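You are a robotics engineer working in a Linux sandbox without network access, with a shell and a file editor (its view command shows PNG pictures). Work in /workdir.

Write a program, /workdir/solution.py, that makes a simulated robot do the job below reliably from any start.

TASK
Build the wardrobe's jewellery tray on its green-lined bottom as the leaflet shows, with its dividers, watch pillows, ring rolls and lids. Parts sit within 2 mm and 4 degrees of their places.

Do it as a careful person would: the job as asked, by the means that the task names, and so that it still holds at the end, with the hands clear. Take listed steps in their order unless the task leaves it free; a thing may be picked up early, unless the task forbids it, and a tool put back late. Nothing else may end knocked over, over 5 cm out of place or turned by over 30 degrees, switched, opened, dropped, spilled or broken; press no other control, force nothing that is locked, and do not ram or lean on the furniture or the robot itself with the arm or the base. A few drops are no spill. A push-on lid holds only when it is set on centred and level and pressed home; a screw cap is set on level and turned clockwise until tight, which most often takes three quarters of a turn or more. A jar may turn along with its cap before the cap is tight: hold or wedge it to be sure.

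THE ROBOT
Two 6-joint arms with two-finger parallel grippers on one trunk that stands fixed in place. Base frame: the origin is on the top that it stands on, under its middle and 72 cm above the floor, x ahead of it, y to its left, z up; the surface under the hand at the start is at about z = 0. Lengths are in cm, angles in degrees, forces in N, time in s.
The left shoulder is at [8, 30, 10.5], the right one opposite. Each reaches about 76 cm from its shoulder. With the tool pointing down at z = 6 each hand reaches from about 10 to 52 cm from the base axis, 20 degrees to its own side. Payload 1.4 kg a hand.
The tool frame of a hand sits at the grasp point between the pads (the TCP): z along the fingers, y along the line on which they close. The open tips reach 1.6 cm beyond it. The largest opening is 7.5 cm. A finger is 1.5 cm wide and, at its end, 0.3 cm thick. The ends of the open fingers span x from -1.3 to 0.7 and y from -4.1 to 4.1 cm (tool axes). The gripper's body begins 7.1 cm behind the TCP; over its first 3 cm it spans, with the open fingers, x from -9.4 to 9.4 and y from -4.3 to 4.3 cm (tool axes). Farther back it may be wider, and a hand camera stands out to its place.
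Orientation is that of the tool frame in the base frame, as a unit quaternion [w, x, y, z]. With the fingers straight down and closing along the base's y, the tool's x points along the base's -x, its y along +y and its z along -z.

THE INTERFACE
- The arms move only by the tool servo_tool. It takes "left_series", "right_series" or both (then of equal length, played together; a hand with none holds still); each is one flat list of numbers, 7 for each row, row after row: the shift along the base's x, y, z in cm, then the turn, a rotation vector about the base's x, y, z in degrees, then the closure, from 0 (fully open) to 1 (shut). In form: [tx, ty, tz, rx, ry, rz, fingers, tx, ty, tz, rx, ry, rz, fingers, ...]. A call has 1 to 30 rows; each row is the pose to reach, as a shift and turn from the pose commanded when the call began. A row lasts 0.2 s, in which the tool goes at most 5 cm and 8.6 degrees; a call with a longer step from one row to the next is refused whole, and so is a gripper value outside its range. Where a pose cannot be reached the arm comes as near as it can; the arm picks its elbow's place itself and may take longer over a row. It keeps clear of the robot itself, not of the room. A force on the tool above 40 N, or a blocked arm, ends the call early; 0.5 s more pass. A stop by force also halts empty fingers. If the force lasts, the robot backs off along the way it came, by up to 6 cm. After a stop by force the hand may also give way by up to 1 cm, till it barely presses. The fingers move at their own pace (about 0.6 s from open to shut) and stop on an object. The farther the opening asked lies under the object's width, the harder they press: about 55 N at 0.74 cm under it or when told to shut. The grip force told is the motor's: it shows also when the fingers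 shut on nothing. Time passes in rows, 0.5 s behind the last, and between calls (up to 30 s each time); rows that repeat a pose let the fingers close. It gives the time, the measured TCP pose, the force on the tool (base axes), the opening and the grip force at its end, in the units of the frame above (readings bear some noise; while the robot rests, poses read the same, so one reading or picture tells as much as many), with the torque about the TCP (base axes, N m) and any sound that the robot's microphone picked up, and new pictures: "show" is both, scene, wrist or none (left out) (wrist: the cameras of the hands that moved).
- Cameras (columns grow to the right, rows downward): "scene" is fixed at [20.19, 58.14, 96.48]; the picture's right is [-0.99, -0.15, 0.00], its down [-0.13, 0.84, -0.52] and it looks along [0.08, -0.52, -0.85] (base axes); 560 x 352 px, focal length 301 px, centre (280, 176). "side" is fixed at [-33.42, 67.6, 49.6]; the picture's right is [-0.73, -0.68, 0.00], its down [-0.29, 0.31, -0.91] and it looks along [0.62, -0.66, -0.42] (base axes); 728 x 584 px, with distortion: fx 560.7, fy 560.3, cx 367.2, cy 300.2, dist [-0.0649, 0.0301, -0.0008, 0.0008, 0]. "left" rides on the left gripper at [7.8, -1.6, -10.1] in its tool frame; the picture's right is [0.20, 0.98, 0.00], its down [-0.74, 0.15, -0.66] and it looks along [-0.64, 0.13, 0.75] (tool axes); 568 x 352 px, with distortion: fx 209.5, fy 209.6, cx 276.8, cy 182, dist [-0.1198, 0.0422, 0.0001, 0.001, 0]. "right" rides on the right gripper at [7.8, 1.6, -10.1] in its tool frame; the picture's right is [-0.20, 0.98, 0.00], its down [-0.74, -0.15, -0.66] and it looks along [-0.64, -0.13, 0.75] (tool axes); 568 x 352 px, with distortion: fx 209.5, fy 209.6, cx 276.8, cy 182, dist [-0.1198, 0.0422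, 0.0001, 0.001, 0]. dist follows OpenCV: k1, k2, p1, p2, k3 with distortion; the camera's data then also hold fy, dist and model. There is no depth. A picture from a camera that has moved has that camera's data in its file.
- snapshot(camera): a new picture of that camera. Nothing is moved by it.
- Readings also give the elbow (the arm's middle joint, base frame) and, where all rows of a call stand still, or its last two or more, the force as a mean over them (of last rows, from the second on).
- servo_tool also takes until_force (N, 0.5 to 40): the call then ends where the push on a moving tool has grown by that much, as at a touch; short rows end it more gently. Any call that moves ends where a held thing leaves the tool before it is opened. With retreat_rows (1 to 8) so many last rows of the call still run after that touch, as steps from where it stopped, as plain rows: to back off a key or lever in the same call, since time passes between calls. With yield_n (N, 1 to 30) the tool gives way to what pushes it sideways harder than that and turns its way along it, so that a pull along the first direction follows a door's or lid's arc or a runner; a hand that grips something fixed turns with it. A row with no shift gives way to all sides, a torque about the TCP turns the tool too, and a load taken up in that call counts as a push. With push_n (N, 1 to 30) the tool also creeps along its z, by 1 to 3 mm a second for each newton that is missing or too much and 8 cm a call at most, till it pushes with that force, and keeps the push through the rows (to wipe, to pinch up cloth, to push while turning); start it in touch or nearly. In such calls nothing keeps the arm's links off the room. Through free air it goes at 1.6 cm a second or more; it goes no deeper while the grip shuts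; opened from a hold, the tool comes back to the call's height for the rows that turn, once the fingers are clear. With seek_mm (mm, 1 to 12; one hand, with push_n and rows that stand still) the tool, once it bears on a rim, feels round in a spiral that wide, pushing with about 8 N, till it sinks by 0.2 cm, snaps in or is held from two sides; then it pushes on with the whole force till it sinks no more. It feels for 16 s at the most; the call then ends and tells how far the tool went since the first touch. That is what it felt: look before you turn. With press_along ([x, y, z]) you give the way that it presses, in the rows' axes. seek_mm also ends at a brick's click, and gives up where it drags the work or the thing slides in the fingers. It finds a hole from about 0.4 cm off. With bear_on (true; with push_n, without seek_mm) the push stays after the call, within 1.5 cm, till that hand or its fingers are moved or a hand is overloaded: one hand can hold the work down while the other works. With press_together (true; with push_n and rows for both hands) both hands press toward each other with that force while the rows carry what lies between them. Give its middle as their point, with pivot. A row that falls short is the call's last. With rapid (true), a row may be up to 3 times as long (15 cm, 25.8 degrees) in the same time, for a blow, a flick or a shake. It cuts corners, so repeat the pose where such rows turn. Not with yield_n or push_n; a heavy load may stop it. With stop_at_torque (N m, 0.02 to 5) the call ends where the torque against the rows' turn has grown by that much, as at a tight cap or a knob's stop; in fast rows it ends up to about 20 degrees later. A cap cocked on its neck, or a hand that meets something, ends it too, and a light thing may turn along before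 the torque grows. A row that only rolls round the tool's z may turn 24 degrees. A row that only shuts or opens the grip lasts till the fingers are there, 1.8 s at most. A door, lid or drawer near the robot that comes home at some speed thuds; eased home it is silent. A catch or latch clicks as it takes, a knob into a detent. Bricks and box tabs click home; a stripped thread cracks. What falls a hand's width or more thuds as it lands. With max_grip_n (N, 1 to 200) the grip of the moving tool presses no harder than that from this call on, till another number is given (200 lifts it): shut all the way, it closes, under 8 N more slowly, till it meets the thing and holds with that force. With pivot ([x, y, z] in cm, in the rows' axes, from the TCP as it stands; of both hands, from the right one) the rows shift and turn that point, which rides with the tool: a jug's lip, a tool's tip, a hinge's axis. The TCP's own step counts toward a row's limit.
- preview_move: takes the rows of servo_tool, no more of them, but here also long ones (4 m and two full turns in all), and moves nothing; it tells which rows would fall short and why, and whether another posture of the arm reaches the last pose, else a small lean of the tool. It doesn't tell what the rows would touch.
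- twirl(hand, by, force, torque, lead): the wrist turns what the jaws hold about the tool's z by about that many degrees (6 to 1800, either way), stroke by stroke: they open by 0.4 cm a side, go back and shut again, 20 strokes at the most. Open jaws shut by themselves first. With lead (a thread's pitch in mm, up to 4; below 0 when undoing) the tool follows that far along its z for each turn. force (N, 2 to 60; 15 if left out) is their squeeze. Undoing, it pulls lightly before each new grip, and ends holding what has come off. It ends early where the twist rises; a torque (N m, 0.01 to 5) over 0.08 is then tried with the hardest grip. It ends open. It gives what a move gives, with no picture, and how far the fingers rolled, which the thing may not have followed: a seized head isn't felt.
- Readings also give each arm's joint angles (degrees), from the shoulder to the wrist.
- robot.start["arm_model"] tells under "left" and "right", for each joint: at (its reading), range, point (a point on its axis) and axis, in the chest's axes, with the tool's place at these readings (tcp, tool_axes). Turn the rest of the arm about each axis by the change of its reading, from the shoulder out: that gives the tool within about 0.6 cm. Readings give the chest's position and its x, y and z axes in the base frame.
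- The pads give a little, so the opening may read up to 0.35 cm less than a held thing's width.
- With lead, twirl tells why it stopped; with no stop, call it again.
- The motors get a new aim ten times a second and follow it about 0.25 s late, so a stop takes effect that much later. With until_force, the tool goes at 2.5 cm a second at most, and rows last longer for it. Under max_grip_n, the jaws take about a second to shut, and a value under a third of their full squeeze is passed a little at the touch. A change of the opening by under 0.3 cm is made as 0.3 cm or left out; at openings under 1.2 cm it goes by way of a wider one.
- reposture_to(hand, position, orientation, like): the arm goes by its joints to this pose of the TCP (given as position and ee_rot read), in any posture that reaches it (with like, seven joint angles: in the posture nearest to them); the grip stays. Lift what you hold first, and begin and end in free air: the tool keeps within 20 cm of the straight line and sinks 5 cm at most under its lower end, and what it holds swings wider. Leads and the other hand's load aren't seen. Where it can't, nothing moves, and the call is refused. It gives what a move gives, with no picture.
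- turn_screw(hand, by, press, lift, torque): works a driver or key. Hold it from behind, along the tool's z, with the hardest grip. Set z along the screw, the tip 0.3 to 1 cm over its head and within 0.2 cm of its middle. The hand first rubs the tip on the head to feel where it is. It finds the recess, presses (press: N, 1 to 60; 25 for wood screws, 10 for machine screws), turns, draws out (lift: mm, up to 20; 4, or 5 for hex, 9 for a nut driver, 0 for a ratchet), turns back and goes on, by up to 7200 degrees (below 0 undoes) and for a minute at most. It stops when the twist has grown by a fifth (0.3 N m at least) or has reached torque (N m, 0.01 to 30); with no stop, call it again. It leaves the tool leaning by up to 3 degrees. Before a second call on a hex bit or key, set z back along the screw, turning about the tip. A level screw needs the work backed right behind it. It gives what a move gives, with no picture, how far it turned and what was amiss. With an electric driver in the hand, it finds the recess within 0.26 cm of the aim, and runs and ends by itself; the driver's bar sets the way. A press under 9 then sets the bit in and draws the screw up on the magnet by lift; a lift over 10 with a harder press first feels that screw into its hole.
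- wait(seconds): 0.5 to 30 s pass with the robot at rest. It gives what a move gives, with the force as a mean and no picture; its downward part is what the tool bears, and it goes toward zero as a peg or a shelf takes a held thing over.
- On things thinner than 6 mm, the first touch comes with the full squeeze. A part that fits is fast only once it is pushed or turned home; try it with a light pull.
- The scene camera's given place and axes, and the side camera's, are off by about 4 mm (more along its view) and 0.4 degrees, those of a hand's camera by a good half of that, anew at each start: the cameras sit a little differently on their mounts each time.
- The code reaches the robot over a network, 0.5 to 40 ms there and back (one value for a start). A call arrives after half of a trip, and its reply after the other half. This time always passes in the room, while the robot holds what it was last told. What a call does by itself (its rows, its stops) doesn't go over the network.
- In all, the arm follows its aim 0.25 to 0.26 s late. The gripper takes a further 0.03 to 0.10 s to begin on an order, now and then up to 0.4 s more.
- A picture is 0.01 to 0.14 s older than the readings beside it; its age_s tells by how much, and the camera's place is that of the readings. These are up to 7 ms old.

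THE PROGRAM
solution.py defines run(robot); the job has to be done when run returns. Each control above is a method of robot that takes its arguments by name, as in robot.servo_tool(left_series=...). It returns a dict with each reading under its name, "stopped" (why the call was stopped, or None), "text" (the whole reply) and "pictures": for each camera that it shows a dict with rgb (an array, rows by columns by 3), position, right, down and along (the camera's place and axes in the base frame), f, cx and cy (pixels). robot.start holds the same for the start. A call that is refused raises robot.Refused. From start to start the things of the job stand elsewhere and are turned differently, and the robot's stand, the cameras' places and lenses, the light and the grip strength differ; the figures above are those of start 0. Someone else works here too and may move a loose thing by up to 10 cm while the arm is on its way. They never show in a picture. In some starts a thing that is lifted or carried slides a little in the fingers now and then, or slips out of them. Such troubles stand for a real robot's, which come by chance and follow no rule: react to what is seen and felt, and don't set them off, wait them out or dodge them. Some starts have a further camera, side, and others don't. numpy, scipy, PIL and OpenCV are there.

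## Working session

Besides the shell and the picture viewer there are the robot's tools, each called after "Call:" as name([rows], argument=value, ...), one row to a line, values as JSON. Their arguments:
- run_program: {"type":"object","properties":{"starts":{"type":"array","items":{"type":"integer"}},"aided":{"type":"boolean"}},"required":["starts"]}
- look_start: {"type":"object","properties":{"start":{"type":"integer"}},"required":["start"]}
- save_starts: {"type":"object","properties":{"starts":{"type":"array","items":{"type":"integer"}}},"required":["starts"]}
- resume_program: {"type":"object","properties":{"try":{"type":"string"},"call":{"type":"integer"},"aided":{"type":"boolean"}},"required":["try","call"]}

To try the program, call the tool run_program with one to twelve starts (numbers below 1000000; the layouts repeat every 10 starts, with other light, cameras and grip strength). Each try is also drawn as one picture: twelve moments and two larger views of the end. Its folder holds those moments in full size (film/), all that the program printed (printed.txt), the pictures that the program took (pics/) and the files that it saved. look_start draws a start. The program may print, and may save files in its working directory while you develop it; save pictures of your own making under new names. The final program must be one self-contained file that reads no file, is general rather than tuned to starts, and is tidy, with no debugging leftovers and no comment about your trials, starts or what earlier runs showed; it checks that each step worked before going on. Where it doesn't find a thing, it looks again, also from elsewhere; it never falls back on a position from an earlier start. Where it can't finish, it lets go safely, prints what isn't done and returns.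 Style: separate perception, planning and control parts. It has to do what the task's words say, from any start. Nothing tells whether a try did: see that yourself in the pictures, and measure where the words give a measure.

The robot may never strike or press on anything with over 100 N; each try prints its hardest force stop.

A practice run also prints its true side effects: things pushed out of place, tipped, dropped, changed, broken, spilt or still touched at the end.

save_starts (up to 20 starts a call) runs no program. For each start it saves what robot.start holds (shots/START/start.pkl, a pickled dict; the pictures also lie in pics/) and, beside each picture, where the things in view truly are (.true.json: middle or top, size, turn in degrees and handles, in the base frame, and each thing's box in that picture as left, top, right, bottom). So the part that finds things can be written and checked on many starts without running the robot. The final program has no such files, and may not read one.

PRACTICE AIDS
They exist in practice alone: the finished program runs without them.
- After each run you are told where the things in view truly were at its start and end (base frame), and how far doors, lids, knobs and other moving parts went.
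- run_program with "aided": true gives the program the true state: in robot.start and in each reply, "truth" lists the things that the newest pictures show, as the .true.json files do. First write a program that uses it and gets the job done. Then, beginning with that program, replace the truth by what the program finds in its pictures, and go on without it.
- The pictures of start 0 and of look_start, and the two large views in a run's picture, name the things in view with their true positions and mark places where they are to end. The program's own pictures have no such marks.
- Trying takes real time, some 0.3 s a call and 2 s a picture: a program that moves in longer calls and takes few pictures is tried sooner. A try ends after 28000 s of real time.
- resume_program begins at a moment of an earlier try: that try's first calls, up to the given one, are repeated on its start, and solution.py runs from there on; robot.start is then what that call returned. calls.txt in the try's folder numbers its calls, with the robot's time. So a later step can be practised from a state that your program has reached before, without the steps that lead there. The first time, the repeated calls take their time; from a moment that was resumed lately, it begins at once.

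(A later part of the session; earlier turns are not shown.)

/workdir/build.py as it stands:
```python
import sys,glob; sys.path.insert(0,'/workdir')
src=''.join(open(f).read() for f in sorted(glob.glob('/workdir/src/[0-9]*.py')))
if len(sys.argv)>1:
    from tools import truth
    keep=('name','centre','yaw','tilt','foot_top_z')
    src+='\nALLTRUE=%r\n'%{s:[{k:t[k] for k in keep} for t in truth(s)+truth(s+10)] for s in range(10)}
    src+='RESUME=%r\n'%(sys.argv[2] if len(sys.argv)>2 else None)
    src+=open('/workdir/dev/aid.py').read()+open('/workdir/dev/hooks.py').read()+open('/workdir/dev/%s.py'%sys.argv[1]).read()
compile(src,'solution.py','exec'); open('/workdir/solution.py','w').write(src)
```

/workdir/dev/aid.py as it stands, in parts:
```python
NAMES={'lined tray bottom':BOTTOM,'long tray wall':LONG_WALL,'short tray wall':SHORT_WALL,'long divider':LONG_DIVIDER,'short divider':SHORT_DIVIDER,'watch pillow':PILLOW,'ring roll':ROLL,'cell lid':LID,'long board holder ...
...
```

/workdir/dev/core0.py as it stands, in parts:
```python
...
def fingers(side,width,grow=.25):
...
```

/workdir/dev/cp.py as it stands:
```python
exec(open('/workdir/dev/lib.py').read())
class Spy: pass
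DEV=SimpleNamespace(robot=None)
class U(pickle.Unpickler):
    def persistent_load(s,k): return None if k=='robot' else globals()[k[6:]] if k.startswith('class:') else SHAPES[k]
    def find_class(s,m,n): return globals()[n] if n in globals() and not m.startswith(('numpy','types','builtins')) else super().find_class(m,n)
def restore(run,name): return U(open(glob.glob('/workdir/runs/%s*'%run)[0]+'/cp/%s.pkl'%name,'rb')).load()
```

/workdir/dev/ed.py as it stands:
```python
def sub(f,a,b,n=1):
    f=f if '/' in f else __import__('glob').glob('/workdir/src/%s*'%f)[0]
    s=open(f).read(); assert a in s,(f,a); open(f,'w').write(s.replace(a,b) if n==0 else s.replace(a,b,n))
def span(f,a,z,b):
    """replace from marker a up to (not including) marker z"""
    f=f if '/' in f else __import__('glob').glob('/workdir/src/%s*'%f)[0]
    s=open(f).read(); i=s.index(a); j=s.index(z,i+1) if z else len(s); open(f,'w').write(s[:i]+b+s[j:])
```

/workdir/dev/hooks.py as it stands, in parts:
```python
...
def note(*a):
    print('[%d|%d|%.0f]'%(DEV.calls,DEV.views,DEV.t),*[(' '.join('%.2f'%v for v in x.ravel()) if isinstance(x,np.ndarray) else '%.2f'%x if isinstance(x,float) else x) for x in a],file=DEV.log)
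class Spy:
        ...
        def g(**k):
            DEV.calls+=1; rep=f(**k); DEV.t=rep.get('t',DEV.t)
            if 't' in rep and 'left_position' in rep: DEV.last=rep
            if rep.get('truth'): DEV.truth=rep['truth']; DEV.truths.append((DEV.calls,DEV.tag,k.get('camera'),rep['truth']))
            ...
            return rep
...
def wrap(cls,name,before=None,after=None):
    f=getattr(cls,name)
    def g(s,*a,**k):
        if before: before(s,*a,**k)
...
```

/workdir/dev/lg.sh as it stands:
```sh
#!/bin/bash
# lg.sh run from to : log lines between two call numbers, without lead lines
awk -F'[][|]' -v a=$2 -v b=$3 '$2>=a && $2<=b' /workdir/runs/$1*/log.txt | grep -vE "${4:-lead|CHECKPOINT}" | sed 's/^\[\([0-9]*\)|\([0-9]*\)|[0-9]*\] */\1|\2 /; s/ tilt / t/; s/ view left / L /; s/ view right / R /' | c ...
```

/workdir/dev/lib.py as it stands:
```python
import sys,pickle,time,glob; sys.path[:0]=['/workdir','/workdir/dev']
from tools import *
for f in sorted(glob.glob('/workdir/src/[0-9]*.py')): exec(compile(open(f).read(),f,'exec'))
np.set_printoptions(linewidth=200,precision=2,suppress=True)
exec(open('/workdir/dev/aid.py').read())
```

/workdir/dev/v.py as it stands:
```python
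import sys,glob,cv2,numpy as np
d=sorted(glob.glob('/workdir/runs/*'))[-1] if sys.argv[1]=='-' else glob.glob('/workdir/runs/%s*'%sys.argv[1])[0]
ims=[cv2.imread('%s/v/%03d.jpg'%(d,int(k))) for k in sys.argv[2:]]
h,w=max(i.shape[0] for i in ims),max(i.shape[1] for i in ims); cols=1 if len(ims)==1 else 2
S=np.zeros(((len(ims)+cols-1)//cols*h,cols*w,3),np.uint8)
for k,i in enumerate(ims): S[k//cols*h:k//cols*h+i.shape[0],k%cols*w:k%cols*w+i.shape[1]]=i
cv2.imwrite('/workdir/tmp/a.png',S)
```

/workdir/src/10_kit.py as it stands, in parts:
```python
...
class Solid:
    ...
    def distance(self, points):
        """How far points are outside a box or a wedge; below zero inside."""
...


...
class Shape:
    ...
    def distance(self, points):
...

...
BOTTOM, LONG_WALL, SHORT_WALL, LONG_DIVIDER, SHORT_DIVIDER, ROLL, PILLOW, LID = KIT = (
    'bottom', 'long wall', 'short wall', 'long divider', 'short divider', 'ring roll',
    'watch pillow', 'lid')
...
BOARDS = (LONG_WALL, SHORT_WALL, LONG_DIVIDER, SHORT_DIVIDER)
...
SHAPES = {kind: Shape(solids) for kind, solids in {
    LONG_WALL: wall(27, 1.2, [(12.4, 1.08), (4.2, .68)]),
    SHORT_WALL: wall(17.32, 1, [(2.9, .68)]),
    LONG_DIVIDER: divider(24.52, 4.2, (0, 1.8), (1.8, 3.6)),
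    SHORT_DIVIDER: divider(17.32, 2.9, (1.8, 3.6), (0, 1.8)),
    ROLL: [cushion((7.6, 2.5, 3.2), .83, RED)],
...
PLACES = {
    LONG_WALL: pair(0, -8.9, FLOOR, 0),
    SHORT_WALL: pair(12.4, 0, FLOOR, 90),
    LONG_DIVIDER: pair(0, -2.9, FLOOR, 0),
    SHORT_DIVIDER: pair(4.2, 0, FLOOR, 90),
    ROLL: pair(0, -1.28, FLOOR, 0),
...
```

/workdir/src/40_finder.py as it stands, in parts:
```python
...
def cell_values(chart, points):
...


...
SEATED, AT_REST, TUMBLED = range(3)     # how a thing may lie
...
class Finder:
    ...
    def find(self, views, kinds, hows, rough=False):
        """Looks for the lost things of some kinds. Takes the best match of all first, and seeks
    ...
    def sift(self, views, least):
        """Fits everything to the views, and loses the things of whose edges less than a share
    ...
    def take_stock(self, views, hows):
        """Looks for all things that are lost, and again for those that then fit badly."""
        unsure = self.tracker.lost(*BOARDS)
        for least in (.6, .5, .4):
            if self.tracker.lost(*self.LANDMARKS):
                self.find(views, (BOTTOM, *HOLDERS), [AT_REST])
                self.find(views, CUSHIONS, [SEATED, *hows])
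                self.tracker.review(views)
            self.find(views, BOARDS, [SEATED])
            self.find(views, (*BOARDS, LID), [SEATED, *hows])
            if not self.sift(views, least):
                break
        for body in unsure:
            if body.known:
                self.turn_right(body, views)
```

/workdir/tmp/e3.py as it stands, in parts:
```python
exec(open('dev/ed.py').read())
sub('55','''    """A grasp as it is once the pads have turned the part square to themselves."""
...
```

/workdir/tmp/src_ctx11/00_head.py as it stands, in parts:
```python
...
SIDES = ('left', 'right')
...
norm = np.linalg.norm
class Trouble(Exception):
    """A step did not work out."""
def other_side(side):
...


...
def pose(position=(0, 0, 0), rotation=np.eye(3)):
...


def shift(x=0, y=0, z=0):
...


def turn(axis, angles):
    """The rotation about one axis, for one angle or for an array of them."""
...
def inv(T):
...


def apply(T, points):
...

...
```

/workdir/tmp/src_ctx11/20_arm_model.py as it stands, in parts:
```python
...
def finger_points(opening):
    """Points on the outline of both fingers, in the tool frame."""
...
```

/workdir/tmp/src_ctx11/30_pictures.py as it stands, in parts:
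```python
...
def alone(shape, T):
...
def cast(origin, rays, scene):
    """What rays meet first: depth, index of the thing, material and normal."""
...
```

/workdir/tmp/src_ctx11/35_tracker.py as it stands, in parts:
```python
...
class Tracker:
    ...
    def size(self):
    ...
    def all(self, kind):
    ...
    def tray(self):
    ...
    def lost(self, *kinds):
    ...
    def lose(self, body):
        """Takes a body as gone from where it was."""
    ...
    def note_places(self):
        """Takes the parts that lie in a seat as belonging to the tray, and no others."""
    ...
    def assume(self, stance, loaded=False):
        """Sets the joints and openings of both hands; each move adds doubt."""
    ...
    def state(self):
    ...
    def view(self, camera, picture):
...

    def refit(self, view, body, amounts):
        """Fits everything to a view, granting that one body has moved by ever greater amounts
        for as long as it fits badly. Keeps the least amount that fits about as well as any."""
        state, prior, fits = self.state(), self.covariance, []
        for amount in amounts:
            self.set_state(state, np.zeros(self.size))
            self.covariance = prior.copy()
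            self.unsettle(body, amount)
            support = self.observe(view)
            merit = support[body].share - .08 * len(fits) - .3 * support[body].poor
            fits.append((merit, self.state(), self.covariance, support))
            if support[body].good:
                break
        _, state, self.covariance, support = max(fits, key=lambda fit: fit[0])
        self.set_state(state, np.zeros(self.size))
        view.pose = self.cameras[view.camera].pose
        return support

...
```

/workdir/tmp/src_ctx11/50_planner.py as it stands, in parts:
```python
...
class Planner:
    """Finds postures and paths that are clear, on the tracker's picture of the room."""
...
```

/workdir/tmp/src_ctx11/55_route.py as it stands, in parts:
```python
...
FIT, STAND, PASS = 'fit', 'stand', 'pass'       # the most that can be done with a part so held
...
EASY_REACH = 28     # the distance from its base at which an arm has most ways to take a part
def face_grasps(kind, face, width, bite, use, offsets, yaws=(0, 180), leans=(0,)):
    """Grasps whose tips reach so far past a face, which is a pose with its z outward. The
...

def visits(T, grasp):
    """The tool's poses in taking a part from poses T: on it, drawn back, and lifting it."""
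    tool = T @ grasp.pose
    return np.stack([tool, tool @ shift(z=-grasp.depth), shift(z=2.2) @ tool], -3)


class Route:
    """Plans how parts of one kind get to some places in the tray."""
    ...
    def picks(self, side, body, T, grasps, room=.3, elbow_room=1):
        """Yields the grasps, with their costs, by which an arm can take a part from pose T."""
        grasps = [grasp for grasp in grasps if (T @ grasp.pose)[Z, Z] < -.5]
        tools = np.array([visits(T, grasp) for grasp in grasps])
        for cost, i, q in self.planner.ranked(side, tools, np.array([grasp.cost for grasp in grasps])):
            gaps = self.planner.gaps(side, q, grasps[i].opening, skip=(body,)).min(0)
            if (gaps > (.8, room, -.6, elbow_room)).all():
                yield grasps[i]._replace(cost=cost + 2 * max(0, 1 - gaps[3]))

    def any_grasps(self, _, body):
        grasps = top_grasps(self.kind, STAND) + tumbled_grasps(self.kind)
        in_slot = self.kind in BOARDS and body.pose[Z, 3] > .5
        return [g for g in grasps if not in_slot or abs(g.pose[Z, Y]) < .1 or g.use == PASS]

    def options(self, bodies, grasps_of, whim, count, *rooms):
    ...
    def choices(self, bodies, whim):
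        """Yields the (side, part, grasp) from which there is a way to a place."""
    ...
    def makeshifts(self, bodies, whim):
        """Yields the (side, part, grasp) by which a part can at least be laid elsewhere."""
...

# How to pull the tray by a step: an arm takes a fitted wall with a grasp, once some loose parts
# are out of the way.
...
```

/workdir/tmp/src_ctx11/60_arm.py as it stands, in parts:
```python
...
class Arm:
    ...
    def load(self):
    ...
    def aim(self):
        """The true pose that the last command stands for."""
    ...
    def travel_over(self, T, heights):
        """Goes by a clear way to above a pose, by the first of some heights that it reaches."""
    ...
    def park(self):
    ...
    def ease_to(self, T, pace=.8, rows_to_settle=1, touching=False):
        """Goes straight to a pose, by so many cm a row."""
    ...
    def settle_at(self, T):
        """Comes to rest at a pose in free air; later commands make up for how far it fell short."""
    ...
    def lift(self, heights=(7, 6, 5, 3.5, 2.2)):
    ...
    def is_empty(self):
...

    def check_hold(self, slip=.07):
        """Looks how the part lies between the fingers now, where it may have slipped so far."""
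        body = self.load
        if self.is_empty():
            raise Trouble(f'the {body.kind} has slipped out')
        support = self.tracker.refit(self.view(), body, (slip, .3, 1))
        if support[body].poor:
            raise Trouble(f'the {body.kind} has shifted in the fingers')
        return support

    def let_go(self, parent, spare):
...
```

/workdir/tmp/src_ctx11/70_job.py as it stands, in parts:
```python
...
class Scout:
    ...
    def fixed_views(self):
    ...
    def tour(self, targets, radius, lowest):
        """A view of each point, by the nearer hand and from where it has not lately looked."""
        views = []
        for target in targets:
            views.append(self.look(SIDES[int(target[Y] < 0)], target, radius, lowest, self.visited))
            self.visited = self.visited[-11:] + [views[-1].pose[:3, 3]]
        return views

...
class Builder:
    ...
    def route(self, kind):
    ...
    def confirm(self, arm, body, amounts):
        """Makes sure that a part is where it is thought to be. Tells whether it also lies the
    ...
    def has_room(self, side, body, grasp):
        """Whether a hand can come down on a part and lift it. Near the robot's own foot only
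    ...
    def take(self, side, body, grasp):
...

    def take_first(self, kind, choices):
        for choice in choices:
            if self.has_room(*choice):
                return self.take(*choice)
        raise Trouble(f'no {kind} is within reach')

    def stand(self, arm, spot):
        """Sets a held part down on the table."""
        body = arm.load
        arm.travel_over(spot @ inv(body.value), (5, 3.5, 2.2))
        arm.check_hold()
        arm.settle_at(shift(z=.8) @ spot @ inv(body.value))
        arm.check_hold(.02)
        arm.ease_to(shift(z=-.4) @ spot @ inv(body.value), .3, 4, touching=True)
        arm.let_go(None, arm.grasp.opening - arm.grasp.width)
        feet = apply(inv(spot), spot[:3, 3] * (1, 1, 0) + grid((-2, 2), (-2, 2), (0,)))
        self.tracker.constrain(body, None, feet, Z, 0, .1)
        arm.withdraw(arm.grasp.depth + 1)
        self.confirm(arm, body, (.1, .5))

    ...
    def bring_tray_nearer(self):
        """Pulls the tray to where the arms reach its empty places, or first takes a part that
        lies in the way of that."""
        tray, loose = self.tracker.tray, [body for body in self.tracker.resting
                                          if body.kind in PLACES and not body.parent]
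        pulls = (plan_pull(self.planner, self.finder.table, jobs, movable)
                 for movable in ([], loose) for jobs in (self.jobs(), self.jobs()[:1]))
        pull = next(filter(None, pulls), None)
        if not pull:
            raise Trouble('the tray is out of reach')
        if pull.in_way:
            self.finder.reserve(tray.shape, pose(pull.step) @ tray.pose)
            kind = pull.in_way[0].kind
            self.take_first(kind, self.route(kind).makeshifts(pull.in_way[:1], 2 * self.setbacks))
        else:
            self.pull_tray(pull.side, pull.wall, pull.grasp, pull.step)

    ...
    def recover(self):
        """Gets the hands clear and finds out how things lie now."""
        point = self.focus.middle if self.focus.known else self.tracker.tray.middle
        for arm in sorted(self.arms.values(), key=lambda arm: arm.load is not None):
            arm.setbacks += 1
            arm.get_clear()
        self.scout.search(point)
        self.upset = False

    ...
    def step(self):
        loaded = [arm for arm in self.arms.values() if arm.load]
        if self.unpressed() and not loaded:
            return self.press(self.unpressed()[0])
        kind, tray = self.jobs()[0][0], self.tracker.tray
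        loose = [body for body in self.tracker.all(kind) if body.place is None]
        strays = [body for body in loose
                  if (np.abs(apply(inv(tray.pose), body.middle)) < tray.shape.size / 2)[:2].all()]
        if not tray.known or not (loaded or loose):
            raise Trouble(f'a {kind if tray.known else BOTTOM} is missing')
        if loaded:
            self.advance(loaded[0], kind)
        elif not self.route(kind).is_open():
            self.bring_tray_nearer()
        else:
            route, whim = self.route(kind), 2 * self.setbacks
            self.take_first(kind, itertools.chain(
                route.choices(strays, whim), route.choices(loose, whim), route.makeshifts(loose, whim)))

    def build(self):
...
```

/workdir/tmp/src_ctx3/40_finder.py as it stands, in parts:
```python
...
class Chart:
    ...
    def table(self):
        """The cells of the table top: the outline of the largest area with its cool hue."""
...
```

```bash
cd /workdir && cat > tmp/e.py <<'E'
exec(open('dev/ed.py').read())
sub('40','''        """Looks for all things that are lost, and again for those that then fit badly."""
        unsure = self.tracker.lost(*BOARDS)
        for least in (.6, .5, .4):''','''        """Looks for all things that are lost, and again for those that then fit badly. At first,
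        boards are sooner believed to stand in a slot or a seat."""
        unsure = self.tracker.lost(*BOARDS)
        for least, seated in ((.6, BOARDS), (.5, ()), (.4, ())):''')
sub('40',"self.find(views, BOARDS, [SEATED])","self.find(views, seated, [SEATED])")
E
python tmp/e.py; grep -l "search0" dev/t*.py; cat dev/t57.py | head -40; ls runs/033_start112/cp
```

```text
exec(open('dev/cp.py').read())
b=restore('023_start78','0526')[0]; tr=b.tracker; pl=b.planner
for x in tr.bodies:
    if x.kind in (LEAFLET,*HOLDERS) or x.place is None and x.kind in PLACES: tr.lose(x)
for kind in (PILLOW,LID,ROLL,LONG_WALL):
  body=(tr.lost(kind) or tr.all(kind))[0]; tr.lose(body)
  for r in (54,57,60,63,66):
    out=[]
    for yaw in (0,30,60,90):
        tr.put(body,flat(8+r,30,0,yaw),np.zeros(6)); R=Route(pl,b.finder.bare_table,kind,PLACES[kind])
        g=next(R.picks('left',body,body.pose,top_grasps(kind,STAND)),None)
        out.append('-' if g is None else '%d/%d'%(np.degrees(np.arcsin(g.pose[Z,X])).round(),np.degrees(np.arcsin(g.pose[Z,Y])).round()))
    print(kind,r,*out)
  tr.lose(body)
0037.pkl
0065.pkl
0078.pkl
0086.pkl
0116.pkl
0128.pkl
0147.pkl
0160.pkl
0162.pkl
0192.pkl
0205.pkl
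0207.pkl
0219.pkl
0232.pkl
0263.pkl
search0022_14.pkl
search0051_5.pkl
search0078_5.pkl
search0099_5.pkl
search0116_13.pkl
search0160_5.pkl
search0174_5.pkl
search0192_13.pkl
search0205_5.pkl
search0219_5.pkl
search0245_5.pkl
search0263_13.pkl
```

```bash
cd /workdir && cat > dev/t71.py <<'E'
# replay a search: python dev/t71.py RUN NAME
exec(open('/workdir/dev/cp.py').read())
for name in sys.argv[2:]:
    f,raws,truth=restore(sys.argv[1],name); tr=f.tracker; now=tr.stance(); views=[]
    for camera,picture,stance in raws:
        tr.assume(stance); views.append(tr.view(camera,picture))
    tr.assume(now); t0=time.time()
    f.sift(views,.5); lost=tr.lost(*KIT,*HOLDERS)
    f.take_stock(views,[AT_REST,TUMBLED])
    print(name,'%.0fs'%(time.time()-t0))
    for b in lost:
        c=[t for t in truth if NAMES.get(t['name'])==b.kind]
        print('  ',b.kind,b.known,b.middle,'tilt %.0f'%np.degrees(np.arccos(b.pose[2,2])),b.evidence,[(t['centre'],t['tilt']) for t in c])
E
python dev/t71.py 033_start112 search0099_5 search0174_5 search0160_5 search0116_13
```

```text
search0099_5 10s
   long wall True [34.41 49.47  2.73] tilt 89 [19.16 -0.11 -0.65 18.65] [([15.1, 46.5, 2.3], 0), ([33.9, 49.5, 2.7], 90)]
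search0174_5 16s
   long wall True [34.18 49.4   2.87] tilt 85 [ 3.94 -0.13 -0.73  3.32] [([40.6, 12.7, 3.5], 0), ([33.9, 49.5, 2.7], 90)]
search0160_5 10s
   long wall True [34.25 49.44  2.82] tilt 87 [ 2.53 -0.15 -0.73  1.86] [([40.6, 12.7, 3.5], 0), ([33.9, 49.5, 2.7], 90)]
search0116_13 22s
   long wall True [34.29 49.48  2.73] tilt 90 [29.62  2.03 -0.63 26.98] [([15.1, 46.5, 2.3], 0), ([33.9, 49.5, 2.7], 90)]
```

```bash
cd /workdir && cat > tmp/t.py <<'E'
exec(open('/workdir/dev/cp.py').read())
for name in ('search0099_5','search0160_5','search0174_5'):
    f,raws,truth=restore('033_start112',name)
    for c,p,s in raws[:3]:
        P=np.array(p['position']); a=np.array(p['along']); print(name,c,P,(P-a*P[2]/a[2])[:2])
E
python tmp/t.py; cat dev/run_craft.py
```

```text
search0099_5 left [30.72 49.85 29.57] [21.22 48.97]
search0099_5 left [43.58 36.51 36.1 ] [30.14 99.6 ]
search0099_5 left [29.03 47.22 47.71] [32.54 96.37]
search0160_5 left [40.82 19.75 27.37] [37.75  6.64]
search0160_5 left [34.6   2.4  23.69] [55.96 15.25]
search0160_5 left [28.39 18.51 49.27] [64.58 52.71]
search0174_5 left [22.47  2.81 48.11] [81.87  5.48]
search0174_5 left [ 7.58 23.75 30.93] [ 88.21 -24.23]
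search0174_5 left [22.74 15.28 23.48] [42.36 -3.16]
VERBOSE=True; MOST_TROUBLES=6; MOST_STEPS=80
def bring(b,kind,index=0):
    """takes a part of a kind with the left arm, by way of the table if need be"""
    tr=b.tracker; body=sorted(tr.all(kind),key=lambda p:norm(p.middle-(30,30,0)))[index]
    for _ in range(3):
        R=b.route(kind); c=[c for c in R.options([body],R.any_grasps,0,5,.3,1) if abs(c[2].pose[0,3])<1]
        left=[x for x in c if x[0]=='left']
        b.take(*(left or c)[0])
        if left: return body
        arm=b.arms['right']; spots,costs=R.free_spots(body)
        b.stand(arm,next(R.reached_spots('right',body,arm.hold(),spots,costs+norm(spots[:,:2,3]-(20,0),axis=1))))
def block(b,kind,dy):
    tr=b.tracker; body=bring(b,kind); arm=b.arms['left']; R=Route(b.planner,b.finder.table,kind,[]); spots,costs=R.free_spots(body)
    goal=tr.tray.middle[:2]+(-18.5,dy)
    b.stand(arm,next(R.reached_spots('left',body,arm.hold(),spots,3*norm(spots[:,:2,3]-goal,axis=1)))); note('CRAFTED',kind,body.middle)
def tumble(b,kind,d):
    tr=b.tracker; body=bring(b,kind); arm=b.arms['left']; R=b.route(kind); spots,costs=R.free_spots(body); h=body.shape.size[Z]
    rel=spots[:,:2,3]-(8,30); r=norm(rel,axis=1); radial=np.abs((spots[:,:2,0]*rel).sum(1))/r
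    costs=np.abs(r-d)+20*(1-radial)+3*costs; best=[]
    for sgn in (1,-1):
        T=spots@shift(z=4.2)@turn(X,72*sgn)@shift(z=-h/2); g=arm.hold()
        for c,i,q in b.planner.ranked('left',visits(T,g)[:,[0,2]],costs)[:60]:
            if (b.planner.gaps('left',q,g.opening,skip=(body,))>(1.5,1.5,-1,1.5)).all(): best.append((c,i,T[i])); break
    T=min(best,key=lambda x:x[0])[2]
    arm.travel_over(T@inv(body.value),(5,3.5,2.2)); arm.settle_at(T@inv(body.value)); arm.let_go(None,2); arm.withdraw(4); arm.lift()
    b.focus=body; b.recover(); note('CRAFTED',kind,body.middle,body.pose[2,2])
def run(robot):
    DEV.robot=robot=Spy(robot)
    try:
        b=Builder(robot); b.scout.survey(); s=layout_of(DEV.truth+robot.start['truth']); rng=np.random.default_rng(int(abs(robot.start['left_position'][0]*1000)))
        try:
            if s==4: block(b,[LID,ROLL,PILLOW][rng.integers(3)],rng.uniform(-5,5))
            elif s==7: block(b,LID,0)
            else: tumble(b,ROLL,{0:45,2:30,6:42,9:34}.get(s,38)); tumble(b,PILLOW,{0:32,2:44,6:30,9:42}.get(s,38))
        except Exception: note('CRAFT FAILED',traceback.format_exc()[-600:]); b.upset=True
        b.build(); b.clear_away()
        undone=[k for k,_ in b.jobs()]; print('undone',undone,'troubles',b.troubles); note('UNDONE',*undone)
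    except Exception: note('CRASH',traceback.format_exc()[-1200:]); print('CRASH')
    note('END %.0fs'%(time.time()-DEV.t0))
```

```bash
cd /workdir && cat > tmp/e.py <<'E'
exec(open('dev/ed.py').read())
# tracker: a fit in which the fingers would be inside the part is no fit
sub('35','''    def refit(self, view, body, amounts):''','''    def is_pierced(self, body):
        """Whether a held body would have slid so far that the fingertips are inside it."""
        tips = apply(inv(body.value), finger_points(body.parent.opening + 1) - (0, 0, .2))
        return any(solid.distance(tips).min() < 0 for solid in body.shape.solids)

    def refit(self, view, body, amounts):''')
sub('35','''            merit = support[body].share - .08 * len(fits) - .3 * support[body].poor
            fits.append((merit, self.state(), self.covariance, support))
            if support[body].good:
''','''            wrong = support[body].poor or body.is_held and self.is_pierced(body)
            merit = support[body].share - .08 * len(fits) - .3 * wrong
            fits.append((merit, self.state(), self.covariance, support))
            if support[body].good and not wrong:
''')
# arm
sub('60','''    def check_hold(self, slip=.07):
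        """Looks how the part lies between the fingers now, where it may have slipped so far."""
        body = self.load
        if self.is_empty():
            raise Trouble(f'the {body.kind} has slipped out')
        support = self.tracker.refit(self.view(), body, (slip, .3, 1))
        if support[body].poor:
            raise Trouble(f'the {body.kind} has shifted in the fingers')
        return support
''','''    def see_hold(self, slip):
        """Looks how the part lies between the fingers now, where it may have slipped so far."""
        if self.is_empty():
            raise Trouble(f'the {self.load.kind} has slipped out')
        return self.tracker.refit(self.view(), self.load, (slip, .3, 1))

    def check_hold(self, slip=.07):
        """Makes sure that it is known how the part lies between the fingers."""
        support = self.see_hold(slip)
        if support[self.load].poor:
            raise Trouble(f'the {self.load.kind} has shifted in the fingers')
        return support
''')
sub('70','''        """Sets a held part down on the table."""
        body = arm.load
        arm.travel_over(spot @ inv(body.value), (5, 3.5, 2.2))
        arm.check_hold()
        arm.settle_at(shift(z=.8) @ spot @ inv(body.value))
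        arm.check_hold(.02)
''','''        """Sets a held part down on the table, even if it is unclear just how it is held."""
        body = arm.load
        arm.travel_over(spot @ inv(body.value), (5, 3.5, 2.2))
        arm.see_hold(.07)
        arm.settle_at(shift(z=.8) @ spot @ inv(body.value))
        arm.see_hold(.02)
''')
sub('70','''        views = []
        for more in (lambda: self.tour([point * (1, 1, 0)] * 3, 11, 14) + self.fixed_views(),
                     self.tour_of_table):''','''        views, target = [], point.clip((10, -70, 0), (60, 70, 0))
        for more in (lambda: self.tour([target] * 3, 11, 14) + self.fixed_views(),
                     self.tour_of_table):''')
sub('70','''        point = self.focus.middle if self.focus.known else self.tracker.tray.middle
        for arm in sorted(self.arms.values(), key=lambda arm: arm.load is not None):''','''        point = self.focus.middle
        for arm in sorted(self.arms.values(), key=lambda arm: arm.load is not None):''')
sub('70','''            raise Trouble(f'a {kind if tray.known else BOTTOM} is missing')
''','''            self.focus = self.tracker.lost(BOTTOM, kind)[-tray.known]
            raise Trouble(f'a {self.focus.kind} is missing')
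''')
E
python tmp/e.py; grep -n "self.stock = " -A1 src/35_tracker.py; python - <<'E'
exec(open('/workdir/dev/lib.py').read())
print(list(SHAPES))
E
```

```text
153:        self.stock = [Body(self, kind) for kind in SHAPES for _ in range(1 + (kind in PLACES))]
154-        self.hands = {side: Hand(self, start, side) for side in SIDES}
['long wall', 'short wall', 'long divider', 'short divider', 'ring roll', 'watch pillow', 'lid', 'bottom', 'long holder', 'short holder', 'leaflet']
```

```bash
cd /workdir && cat > tmp/e.py <<'E'
exec(open('dev/ed.py').read())
sub('70',"self.tracker.lost(BOTTOM, kind)[-tray.known]","self.tracker.lost(kind)[0] if tray.known else tray")
sub('55','''# How to pull the tray by a step:''','''def touches(body):
    """Ways to set the shut fingers on top of a part, near its middle; they are told as grasps."""
    found = []
    for offset in body.shape.size[X] * np.array([0, -.12, .12]):
        above = body.middle + offset * body.pose[:3, X] + (0, 0, 20)
        depth = cast(above, np.array([(0, 0, -1.)]), alone(body.shape, body.pose))[0][0]
        top = inv(body.pose) @ pose(above - (0, 0, depth))
        found += face_grasps(body.kind, top, 0, 0, FIT, [(0, abs(offset))], range(0, 360, 30))
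    return [touch._replace(opening=0) for touch in found]


def plan_drag(route, table, bodies):
    """The (side, part, touch, step) by which shut fingers can drag a part that leaves no room to
    take it, if possible to where there is room; or None."""
    planner, options = route.planner, []
    for body, length, angle in itertools.product(bodies, (3, 5.5, 8), range(0, 360, 30)):
        step = length * turn(Z, angle)[:3, X]
        swept = apply(body.pose, body.shape.skin) + np.linspace(0, 1, 6)[:, None, None] * step
        room, goal = planner.distance(swept, (body,)).min(1), pose(step) @ body.pose
        if room.min() > min(0, room[0]) - .3 and cell_values(table, swept).all():
            free = any(next(route.picks(side, body, goal, route.any_grasps(side, body), 1), None)
                       for side in SIDES)
            away = min(norm((goal[:3, 3] - hand.chain.base)[:2]) for hand in planner.tracker.hands.values())
            cost = length + abs(away - EASY_REACH) / 3 + 20 * (not free) + planner.rng.random()
            options.append((cost, body, step, goal))
    for _, body, step, goal in sorted(options, key=lambda option: option[0]):
        for side in SIDES:
            for touch in route.picks(side, body, body.pose, touches(body)):
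                if next(route.picks(side, body, goal, [touch]), None):
                    return side, body, touch, step
    return None


# How to pull the tray by a step:''')
sub('70','''    def take_first(self, kind, choices):
        for choice in choices:
            if self.has_room(*choice):
                return self.take(*choice)
        raise Trouble(f'no {kind} is within reach')
''','''    def take_one_of(self, route, bodies, choices=()):
        """Takes a part by the first choice that works, or in any way, or makes room to take it."""
        for choice in itertools.chain(choices, route.makeshifts(bodies, 2 * self.setbacks)):
            if self.has_room(*choice):
                return self.take(*choice)
        drag = plan_drag(route, self.finder.table, [body for body in bodies if not in_slot(body)])
        if not drag:
            raise Trouble(f'no {route.kind} is within reach')
        return self.drag(*drag)

    def drag(self, side, body, touch, step):
        """Drags a part along with the shut fingers pressed on its top, then looks for it anew."""
        arm = self.arms[side]
        self.arms[other_side(side)].park()
        arm.opening, self.focus = 0, body
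        arm.travel_over(body.pose @ touch.pose, (4, 2.5, 1.5))
        self.confirm(arm, body, (.4, 1.2))
        arm.settle_at(shift(z=1) @ body.pose @ touch.pose)
        arm.ease_to(shift(z=-1.2) @ body.pose @ touch.pose, .3, 4, touching=True)
        arm.ease_to(pose(step) @ arm.aim(), .3, 4, touching=True)
        arm.lift()
        self.tracker.lose(body)
        self.upset = True
''')
sub('70','''            kind = pull.in_way[0].kind
            self.take_first(kind, self.route(kind).makeshifts(pull.in_way[:1], 2 * self.setbacks))
''','''            self.take_one_of(self.route(pull.in_way[0].kind), pull.in_way[:1])
''')
sub('70','''            self.take_first(kind, itertools.chain(
                route.choices(strays, whim), route.choices(loose, whim), route.makeshifts(loose, whim)))
''','''            self.take_one_of(route, loose, itertools.chain(route.choices(strays, whim),
                                                           route.choices(loose, whim)))
''')
sub('55','''        in_slot = self.kind in BOARDS and body.pose[Z, 3] > .5
        return [g for g in grasps if not in_slot or abs(g.pose[Z, Y]) < .1 or g.use == PASS]
''','''        return [g for g in grasps if not in_slot(body) or abs(g.pose[Z, Y]) < .1 or g.use == PASS]
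''')
sub('55','''def visits(T, grasp):''','''def in_slot(body):
    return body.kind in BOARDS and body.pose[Z, Z] > .95 and body.pose[Z, 3] > .5


def visits(T, grasp):''')
E
python tmp/e.py; cat > dev/t72.py <<'E'
exec(open('/workdir/dev/cp.py').read())
b=restore('033_start112','0160')[0]
f,raws,truth=restore('033_start112','search0174_5'); tr=f.tracker; now=tr.stance(); views=[]
for camera,picture,stance in raws:
    tr.assume(stance); views.append(tr.view(camera,picture))
tr.assume(now); f.sift(views,.5); f.take_stock(views,[AT_REST,TUMBLED]); tr.note_places()
pl=Planner(tr); R=Route(pl,f.bare_table,LONG_WALL,PLACES[LONG_WALL]); loose=[x for x in tr.all(LONG_WALL) if x.place is None]
t0=time.time(); print([ (c[0],c[2].use,c[2].pose[:3,3]) for c in itertools.islice(R.choices(loose,0),2)],list(R.makeshifts(loose,0)),time.time()-t0)
t0=time.time(); d=plan_drag(R,f.table,loose); print(d[0],d[1].middle,d[1].pose@d[2].pose,d[3],time.time()-t0)
E
python dev/t72.py
```

```text
[('left', 'pass', array([-4.5 ,  1.07,  2.25])), ('left', 'pass', array([4.5 , 1.07, 2.25]))] [('left', <__main__.Body object at 0x7f499a6035f0>, Grasp(pose=array([[-1.  ,  0.  ,  0.  , -4.5 ],
       [ 0.  ,  0.  , -1.  ,  1.07],
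       [-0.  , -1.  , -0.  ,  2.25],
       [ 0.  ,  0.  ,  0.  ,  1.  ]]), width=np.float64(4.5), opening=np.float64(6.9), depth=np.float64(1.98), use='pass', cost=np.float64(0.2769621404061454))), ('left', <__main__.Body object at 0x7f499a6035f0>, Grasp(pose=array([[-1.  ,  0.  ,  0.  ,  4.5 ],
       [ 0.  ,  0.  , -1.  ,  1.07],
       [-0.  , -1.  , -0.  ,  2.25],
       [ 0.  ,  0.  ,  0.  ,  1.  ]]), width=np.float64(4.5), opening=np.float64(6.9), depth=np.float64(1.98), use='pass', cost=np.float64(0.34384549529130315))), ('left', <__main__.Body object at 0x7f499a6035f0>, Grasp(pose=array([[-1.  ,  0.  ,  0.  , -2.  ],
       [ 0.  ,  0.  , -1.  ,  1.07],
       [-0.  , -1.  , -0.  ,  2.25],
       [ 0.  ,  0.  ,  0.  ,  1.  ]]), width=np.float64(4.5), opening=np.float64(6.9), depth=np.float64(1.98), use='pass', cost=np.float64(0.70690861263277))), ('left', <__main__.Body object at 0x7f499a6035f0>, Grasp(pose=array([[-1.  ,  0.  ,  0.  ,  2.  ],
       [ 0.  ,  0.  , -1.  ,  1.07],
       [-0.  , -1.  , -0.  ,  2.25],
       [ 0.  ,  0.  ,  0.  ,  1.  ]]), width=np.float64(4.5), opening=np.float64(6.9), depth=np.float64(1.98), use='pass', cost=np.float64(0.735418684164729))), ('left', <__main__.Body object at 0x7f499a6035f0>, Grasp(pose=array([[-1.  ,  0.  ,  0.  ,  0.  ],
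       [ 0.  ,  0.  , -1.  ,  1.07],
       [-0.  , -1.  , -0.  ,  2.25],
       [ 0.  ,  0.  ,  0.  ,  1.  ]]), width=np.float64(4.5), opening=np.float64(6.9), depth=np.float64(1.98), use='pass', cost=np.float64(1.0531166738643147))), ('left', <__main__.Body object at 0x7f499a6035f0>, Grasp(pose=array([[-1.  ,  0.  ,  0.  , -4.5 ],
       [ 0.  ,  0.  , -1.  ,  1.07],
       [-0.  , -1.  , -0.  ,  2.25],
       [ 0.  ,  0.  ,  0.  ,  1.  ]]), width=np.float64(4.5), opening=np.float64(6.9), depth=np.float64(1.98), use='pass', cost=np.float64(0.2769621404061454))), ('left', <__main__.Body object at 0x7f499a6035f0>, Grasp(pose=array([[-1.  ,  0.  ,  0.  ,  4.5 ],
       [ 0.  ,  0.  , -1.  ,  1.07],
       [-0.  , -1.  , -0.  ,  2.25],
       [ 0.  ,  0.  ,  0.  ,  1.  ]]), width=np.float64(4.5), opening=np.float64(6.9), depth=np.float64(1.98), use='pass', cost=np.float64(0.34384549529130315))), ('left', <__main__.Body object at 0x7f499a6035f0>, Grasp(pose=array([[-1.  ,  0.  ,  0.  , -2.  ],
       [ 0.  ,  0.  , -1.  ,  1.07],
       [-0.  , -1.  , -0.  ,  2.25],
       [ 0.  ,  0.  ,  0.  ,  1.  ]]), width=np.float64(4.5), opening=np.float64(6.9), depth=np.float64(1.98), use='pass', cost=np.float64(0.70690861263277))), ('left', <__main__.Body object at 0x7f499a6035f0>, Grasp(pose=array([[-1.  ,  0.  ,  0.  ,  2.  ],
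       [ 0.  ,  0.  , -1.  ,  1.07],
       [-0.  , -1.  , -0.  ,  2.25],
       [ 0.  ,  0.  ,  0.  ,  1.  ]]), width=np.float64(4.5), opening=np.float64(6.9), depth=np.float64(1.98), use='pass', cost=np.float64(0.735418684164729))), ('left', <__main__.Body object at 0x7f499a6035f0>, Grasp(pose=array([[-1.  ,  0.  ,  0.  ,  8.  ],
       [ 0.  ,  0.  , -1.  ,  1.07],
       [-0.  , -1.  , -0.  ,  2.25],
       [ 0.  ,  0.  ,  0.  ,  1.  ]]), width=np.float64(4.5), opening=np.float64(6.9), depth=np.float64(1.98), use='pass', cost=np.float64(0.9797503971998797)))] 0.5435247421264648
left [34.18 49.4   2.87] [[-0.   -1.   -0.   34.18]
 [-1.    0.    0.   49.4 ]
 [ 0.    0.   -1.    5.02]
 [ 0.    0.    0.    1.  ]] [-3.  0.  0.] 2.529266119003296
```

```bash
cd /workdir && cat > tmp/e.py <<'E'
exec(open('dev/ed.py').read())
sub('55','''            gaps = self.planner.gaps(side, q, grasps[i].opening, skip=(body,)).min(0)
            if (gaps > (.8, room, -.6, elbow_room)).all():
''','''            closing = np.linspace(grasps[i].opening, grasps[i].width, 4, endpoint=False)
            tips = np.vstack([finger_points(opening)[:12] for opening in closing[1:]])
            gaps = self.planner.gaps(side, q, closing[0], tips, (body,)).min(0)
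            if (gaps > (.8, room, -.6, elbow_room)).all():
''')
E
python tmp/e.py; python - <<'E'
exec(open('/workdir/dev/lib.py').read())
print(finger_points(1)[:16], len(finger_points(1)))
E
sed -i 's/list(R.makeshifts(loose,0))/len(list(R.makeshifts(loose,0)))/' dev/t72.py; python dev/t72.py; cat dev/run_few.py
```

```text
[[-0.8  -0.72  1.55]
 [-0.8   0.72  1.55]
 [-0.1  -0.72  1.55]
 [-0.1   0.72  1.55]
 [ 0.6  -0.72  1.55]
 [ 0.6   0.72  1.55]
 [-1.43 -0.81  0.66]
 [-1.43  0.81  0.66]
 [-0.72 -0.81  0.66]
 [-0.72  0.81  0.66]
 [-0.02 -0.81  0.66]
 [-0.02  0.81  0.66]
 [ 0.68 -0.81  0.66]
 [ 0.68  0.81  0.66]
 [-2.05 -0.91 -0.22]
 [-2.05  0.91 -0.22]] 98
[] 0 1.090904712677002
left [34.18 49.4   2.87] [[-0.   -1.   -0.   34.18]
 [-1.    0.    0.   49.4 ]
 [ 0.    0.   -1.    5.02]
 [ 0.    0.    0.    1.  ]] [-2.6 -1.5  0. ] 3.0203676223754883
VERBOSE=True; MOST_TROUBLES=6; MOST_STEPS=5
def run(robot):
    DEV.robot=robot=Spy(robot)
    try:
        if RESUME: b=restore(RESUME); b.troubles=0
        else: b=Builder(robot)
        b.build(); b.clear_away()
        undone=[k for k,_ in b.jobs()]; print('undone',undone,'troubles',b.troubles); note('UNDONE',*undone)
    except Exception: note('CRASH',traceback.format_exc()[-1200:]); print('CRASH')
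    note('END %.0fs'%(time.time()-DEV.t0))
```

```bash
cd /workdir && cat > tmp/e.py <<'E'
exec(open('dev/ed.py').read())
sub('55','''            closing = np.linspace(grasps[i].opening, grasps[i].width, 4, endpoint=False)
            tips = np.vstack([finger_points(opening)[:12] for opening in closing[1:]])
            gaps = self.planner.gaps(side, q, closing[0], tips, (body,)).min(0)
''','''            opening, *closing = np.linspace(grasps[i].opening, grasps[i].width, 4, endpoint=False)
            swept = np.vstack([finger_points(narrower) for narrower in closing])
            gaps = self.planner.gaps(side, q, opening, swept, (body,)).min(0)
''')
E
python tmp/e.py; cat >> dev/hooks.py <<'E'
wrap(Builder,'drag',lambda s,side,body,touch,step:note('DRAG',body.kind,side,body.middle,'by',step))
E
sed -i 's/MOST_STEPS=5/MOST_STEPS=10/' dev/run_few.py; python build.py run_few /workdir/runs/033_start112/cp/0086.pkl; grep -n "RESUME" solution.py | head -3
```

```text
2779:RESUME='/workdir/runs/033_start112/cp/0086.pkl'
2974:        if RESUME: b=restore(RESUME); b.troubles=0
```

Call:
resume_program(try="033_start112", call=86, aided=true)

```text
start 112: the program ran to its end; ended at 682 s after 180 calls; force stops 0; side effects: none; picture: runs/034_start112/film.png
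truly, at the start (base frame, cm): lined tray bottom middle [31.7, 13.2, 1.2], turned -93.0 degrees; long tray wall middle [15.1, 46.5, 2.3], turned -77.0 degrees; short tray wall middle [26.5, -7.1, 3.2], turned 180.0 degrees; long divider middle [36.6, 50.1, 2.7], turned -89.0 degrees; short divider middle [26.5, -16.1, 2.7], turned 0.0 degrees; watch pillow middle [62.9, 34.3, 1.9], turned 74.0 degrees; ring roll middle [12.5, 10.3, 1.6], turned -11.0 degrees; cell lid middle [55.6, 21.5, 1.3], turned -67.0 degrees; long tray wall middle [32.1, 50.0, 3.2], turned 91.0 degrees; short tray wall middle [26.5, -11.6, 3.2], turned 0.0 degrees; long divider middle [41.1, 50.2, 2.7], turned -89.0 degrees; short divider middle [26.5, -20.6, 2.7], turned 0.0 degrees; watch pillow middle [47.8, 32.7, 1.9], turned -19.0 degrees; ring roll middle [20.8, -29.8, 1.6], turned -95.0 degrees; cell lid middle [57.0, 9.9, 1.3], turned 91.0 degrees; long board holder middle [34.4, 50.0, 1.1], turned -89.0 degrees
truly, at the end (base frame, cm): lined tray bottom middle [31.7, 13.2, 1.2], turned -93.0 degrees; long tray wall middle [40.6, 12.7, 3.5], turned 86.0 degrees; short tray wall middle [26.5, -7.1, 3.2], turned 180.0 degrees; long divider middle [36.5, 50.1, 2.7], turned -89.0 degrees; short divider middle [26.5, -16.1, 2.7], turned 0.0 degrees; watch pillow middle [62.9, 34.3, 1.9], turned 74.0 degrees; ring roll middle [9.8, -1.2, 1.6], turned -12.0 degrees; cell lid middle [55.6, 21.5, 1.3], turned -67.0 degrees; long tray wall middle [29.3, -44.0, 2.3], turned 178.0 degrees; short tray wall middle [26.5, -11.6, 3.2], turned 0.0 degrees; long divider middle [41.1, 50.2, 2.7], turned -89.0 degrees; short divider middle [26.5, -20.6, 2.7], turned 0.0 degrees; watch pillow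 middle [42.3, -15.0, 1.9], turned 0.0 degrees; ring roll middle [20.8, -29.8, 1.6], turned -95.0 degrees; cell lid middle [57.0, 9.9, 1.3], turned 91.0 degrees; long board holder middle [34.3, 50.0, 1.1], turned -89.0 degrees
undone ['long wall', 'short wall', 'short wall', 'long divider', 'long divider', 'short divider', 'short divider', 'ring roll', 'ring roll', 'watch pillow', 'watch pillow', 'lid', 'lid'] troubles 0
```

```bash
cd /workdir; dev/lg.sh 034_start112 0 400 'lead|CHECKPOINT|sift' 170 | grep -vE "^[0-9|]+ +[LR] " | head -60
```

```text
86|35 RECOVER
99|40 evidence lwa 0.00 -18.81 -19.32 -0.41 TURNED
99|40 FOUND lwa(34,49,2.7)~ lwa(16,47,2.3) swa(27,-12,3.2) swa(27,-7,3.2) ldi(42,50,2.7) ldi(37,50,2.7) sdi(27,-16,2.7) sdi(27,-21,2.7) rro(21,-30,1.6) rro(10,-1,1.6) wpi
101|40 PREVIEW True
101|40 TAKE long wall left 15.62 46.57 2.30 fit t0 at 8.50 0.00 4.00
103|41 evidence lwa 0.00 -17.19 -22.03 -14.18 
105|42 evidence lwa 0.00 -19.56 -26.29 -16.06 
107|43 evidence lwa 0.00 -21.75 -28.23 -15.81 
109|44 evidence lwa 0.00 -23.94 -31.01 -16.40 
110|44 gripped 1.14
121|49 start_near_end 0 0.72 -0.04 ok
124|50 start_far_end 0 0.94 0.91 ok
126|51 push_home 0 0.96 0.95 ok
126|51 RELEASE long wall -0.01 -0.06 -0.06 -0.22 0.01 0.05
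131|52 PLACED lwa 0.00 ok;
131|52 DRAG long wall left 34.44 49.52 2.77 by -2.60 -1.50 0.00
135|53 evidence lwa 0.00 -22.65 -23.16 -0.41 
137|53 press 2.80
138|53 press 2.84
139|53 RECOVER
153|58 evidence lwa 0.00 -19.33 -24.28 -5.09 
153|58 FOUND lwa(34,49,2.7)~ swa(27,-12,3.2) swa(27,-7,3.2) ldi(42,50,2.7) ldi(37,50,2.7) sdi(27,-16,2.7) sdi(27,-21,2.7) rro(21,-30,1.6) rro(10,-1,1.6) wpi(43,-15,1.9) w
153|58 DRAG long wall left 34.21 49.37 2.73 by -2.60 -1.50 0.00
155|59 evidence lwa 0.00 -23.22 -28.16 -5.09 
157|59 press 2.96
158|59 press 2.94
159|59 RECOVER
172|64 evidence lwa 0.00 -13.68 -14.25 -0.53 TURNED
172|64 FOUND lwa(34,49,2.7)~ swa(27,-12,3.2) swa(27,-7,3.2) ldi(42,50,2.8) ldi(37,50,2.7) sdi(27,-16,2.7) sdi(27,-21,2.7) rro(21,-30,1.6) rro(10,-1,1.6) wpi(43,-15,1.9) w
172|64 DRAG long wall left 33.98 49.24 2.70 by -3.00 0.00 0.00
174|65 evidence lwa 0.00 -17.59 -18.16 -0.53 
176|65 press 2.92
177|65 press 2.93
178|65 RECOVER
192|70 evidence lwa 0.00 -11.59 -11.95 -0.42 TURNED
192|70 FOUND lwa(33,49,2.7)~ swa(27,-12,3.2) swa(27,-7,3.2) ldi(42,50,2.7) ldi(37,50,2.7) sdi(27,-16,2.7) sdi(27,-21,2.7) rro(21,-30,1.6) rro(10,-1,1.6) wpi(43,-15,1.9) w
192|70 TAKE long wall left 33.39 49.15 2.72 pass t0 at 8.00 1.07 2.25
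195|71 evidence lwa 0.00 -16.88 -17.24 -0.42 
197|72 evidence lwa 0.00 -22.69 -23.05 -0.42 
199|73 evidence lwa 0.00 -28.34 -28.70 -0.42 
201|74 evidence lwa 0.00 -33.94 -34.29 -0.42 
202|74 gripped 4.46
204|75 PASS 31.74 6.29 12.06 stand
210|77 evidence lwa 0.00 -37.07 -39.71 -2.58 TURNED
211|77 PASS 23.82 5.10 14.86 stand
217|79 evidence lwa 0.00 -40.75 -44.59 -3.79 
219|80 evidence lwa 0.00 -44.50 -49.59 -5.02 
221|81 evidence lwa 0.00 -48.03 -54.31 -6.21 
223|82 evidence lwa 0.00 -49.07 -55.48 -6.34 
225|83 evidence lwa 0.00 -50.24 -57.02 -6.72 
226|83 gripped 1.14
231|84 STAND 31.59 -32.94 0.00 -119.91
240|87 evidence lwa 0.00 -53.38 -62.35 -8.91 
240|87 TAKE long wall right 31.50 -33.10 2.25 fit t0 at 6.40 0.00 4.00
243|88 evidence lwa 0.00 -56.87 -68.37 -11.44 
245|89 evidence lwa 0.00 -59.85 -71.87 -11.95 
247|90 evidence lwa 0.00 -61.46 -73.68 -12.15 
249|91 evidence lwa 0.00 -63.48 -75.77 -12.23 
250|91 gripped 1.14
255|92 ASIDE long wall
```

```bash
cd /workdir && dev/lg.sh 034_start112 133 140 'CHECKPOINT|sift' 170; dev/lg.sh 034_start112 155 160 'CHECKPOINT|sift' 170;  dev/lg.sh 034_start112 174 179 'CHECKPOINT|sift' 170; python - <<'E'
import pickle
T=pickle.load(open('/workdir/runs/034_start112/truths.pkl','rb'))
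last=None
for c,tag,cam,tr in T:
    w=[(t['centre'],t['yaw'],t['tilt']) for t in tr if t['name']=='long tray wall' and t['centre'][1]>45 and t['centre'][0]>25]
    h=[(t['centre']) for t in tr if t['name']=='long board holder']
    if w and c<200 and (w,h)!=last: print(c,w,h); last=(w,h)
E
python dev/v.py 034_start112 53 59 72 74
```

```text
135|53 L lwa  84/0.55,15/0.52 85/0.50,17/0.44 moved 0.05 0.1 T(-0.6 0.0 -0.1 t90) |
135|53 evidence lwa 0.00 -22.65 -23.16 -0.41 
136|53 lead 12  dq 0.67 -0.40 0.09 0.29 0.60 0.28 q -38 22 92 66 93 46 F -1 -2 -1 w 0.00
137|53 lead 12 T dq 0.03 -0.81 -1.20 1.34 -0.28 -0.14 q -39 23 94 63 92 46 F -2 -2 5 w 0.00
137|53 press 2.80
138|53 lead 15 T dq 0.37 -0.86 -1.51 -1.84 -1.00 0.73 q -39 17 103 57 91 46 F 3 2 4 w 0.00
138|53 press 2.84
139|53 lead 10  dq 0.20 0.38 0.33 -0.17 -0.00 0.14 q -39 15 92 74 92 46 F -3 -3 -4 w 0.00
139|53 RECOVER
155|59 L lwa  60/0.69,15/0.59 61/0.61,16/0.42 moved 0.02 0.0 T(-0.4 0.0 -0.0 t90) |
155|59 evidence lwa 0.00 -23.22 -28.16 -5.09 
156|59 lead 12  dq 0.27 0.11 -0.16 0.09 0.27 0.31 q -38 22 93 66 93 46 F 0 2 -1 w 0.00
157|59 lead 12 T dq -0.11 -1.30 -0.92 1.04 -0.57 -0.19 q -39 22 96 62 92 46 F -1 0 5 w 0.00
157|59 press 2.96
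158|59 lead 15 T dq 0.08 -0.89 -1.71 -2.48 -1.51 0.63 q -40 16 103 56 91 46 F 2 1 5 w 0.00
158|59 press 2.94
159|59 lead 10  dq -0.02 0.75 0.04 0.05 -0.11 -0.12 q -40 15 92 74 92 45 F 0 -1 -4 w 0.00
159|59 RECOVER
174|65 L lwa  100/0.57,18/0.45 50/0.20,21/0.47 moved 0.29 0.1 T(-0.5 0.2 0.0 t90) |
174|65 evidence lwa 0.00 -17.59 -18.16 -0.53 
175|65 lead 12  dq -0.07 0.10 -0.48 0.10 -0.08 0.03 q -39 21 94 66 92 47 F 2 2 1 w 0.00
176|65 lead 12 T dq -0.08 -1.40 -0.83 1.25 -0.15 -0.08 q -39 21 97 62 92 46 F 0 1 6 w 0.00
176|65 press 2.92
177|65 lead 15 T dq 0.61 -1.21 -1.09 -1.96 -2.84 1.03 q -41 17 103 57 90 44 F 4 2 6 w 0.00
177|65 press 2.93
178|65 lead 10  dq 0.08 0.58 0.51 -0.03 -0.10 -0.04 q -42 16 92 74 92 43 F 0 0 -2 w 0.00
178|65 RECOVER
87 [([33.9, 49.5, 2.7], 92.0, 90)] [[34.3, 50.0, 1.1]]
130 [([33.9, 49.5, 2.7], 92.0, 90)] []
132 [([33.9, 49.5, 2.7], 92.0, 90)] [[34.3, 50.0, 1.1]]
138 [([33.8, 49.4, 2.7], 91.0, 90)] [[34.3, 50.0, 1.1]]
158 [([33.6, 49.3, 2.7], 91.0, 90)] [[34.3, 50.0, 1.1]]
159 [([33.5, 49.2, 2.7], 91.0, 90)] [[34.3, 50.0, 1.1]]
168 [([33.5, 49.2, 2.7], 91.0, 90)] []
170 [([33.5, 49.2, 2.7], 91.0, 90)] [[34.3, 50.0, 1.1]]
177 [([33.2, 49.2, 2.7], 90.0, 90)] [[34.3, 50.0, 1.1]]
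178 [([32.9, 49.1, 2.7], 88.0, 90)] [[34.3, 50.0, 1.1]]
188 [([32.9, 49.1, 2.7], 88.0, 90)] []
190 [([32.9, 49.1, 2.7], 88.0, 90)] [[34.3, 50.0, 1.1]]
```

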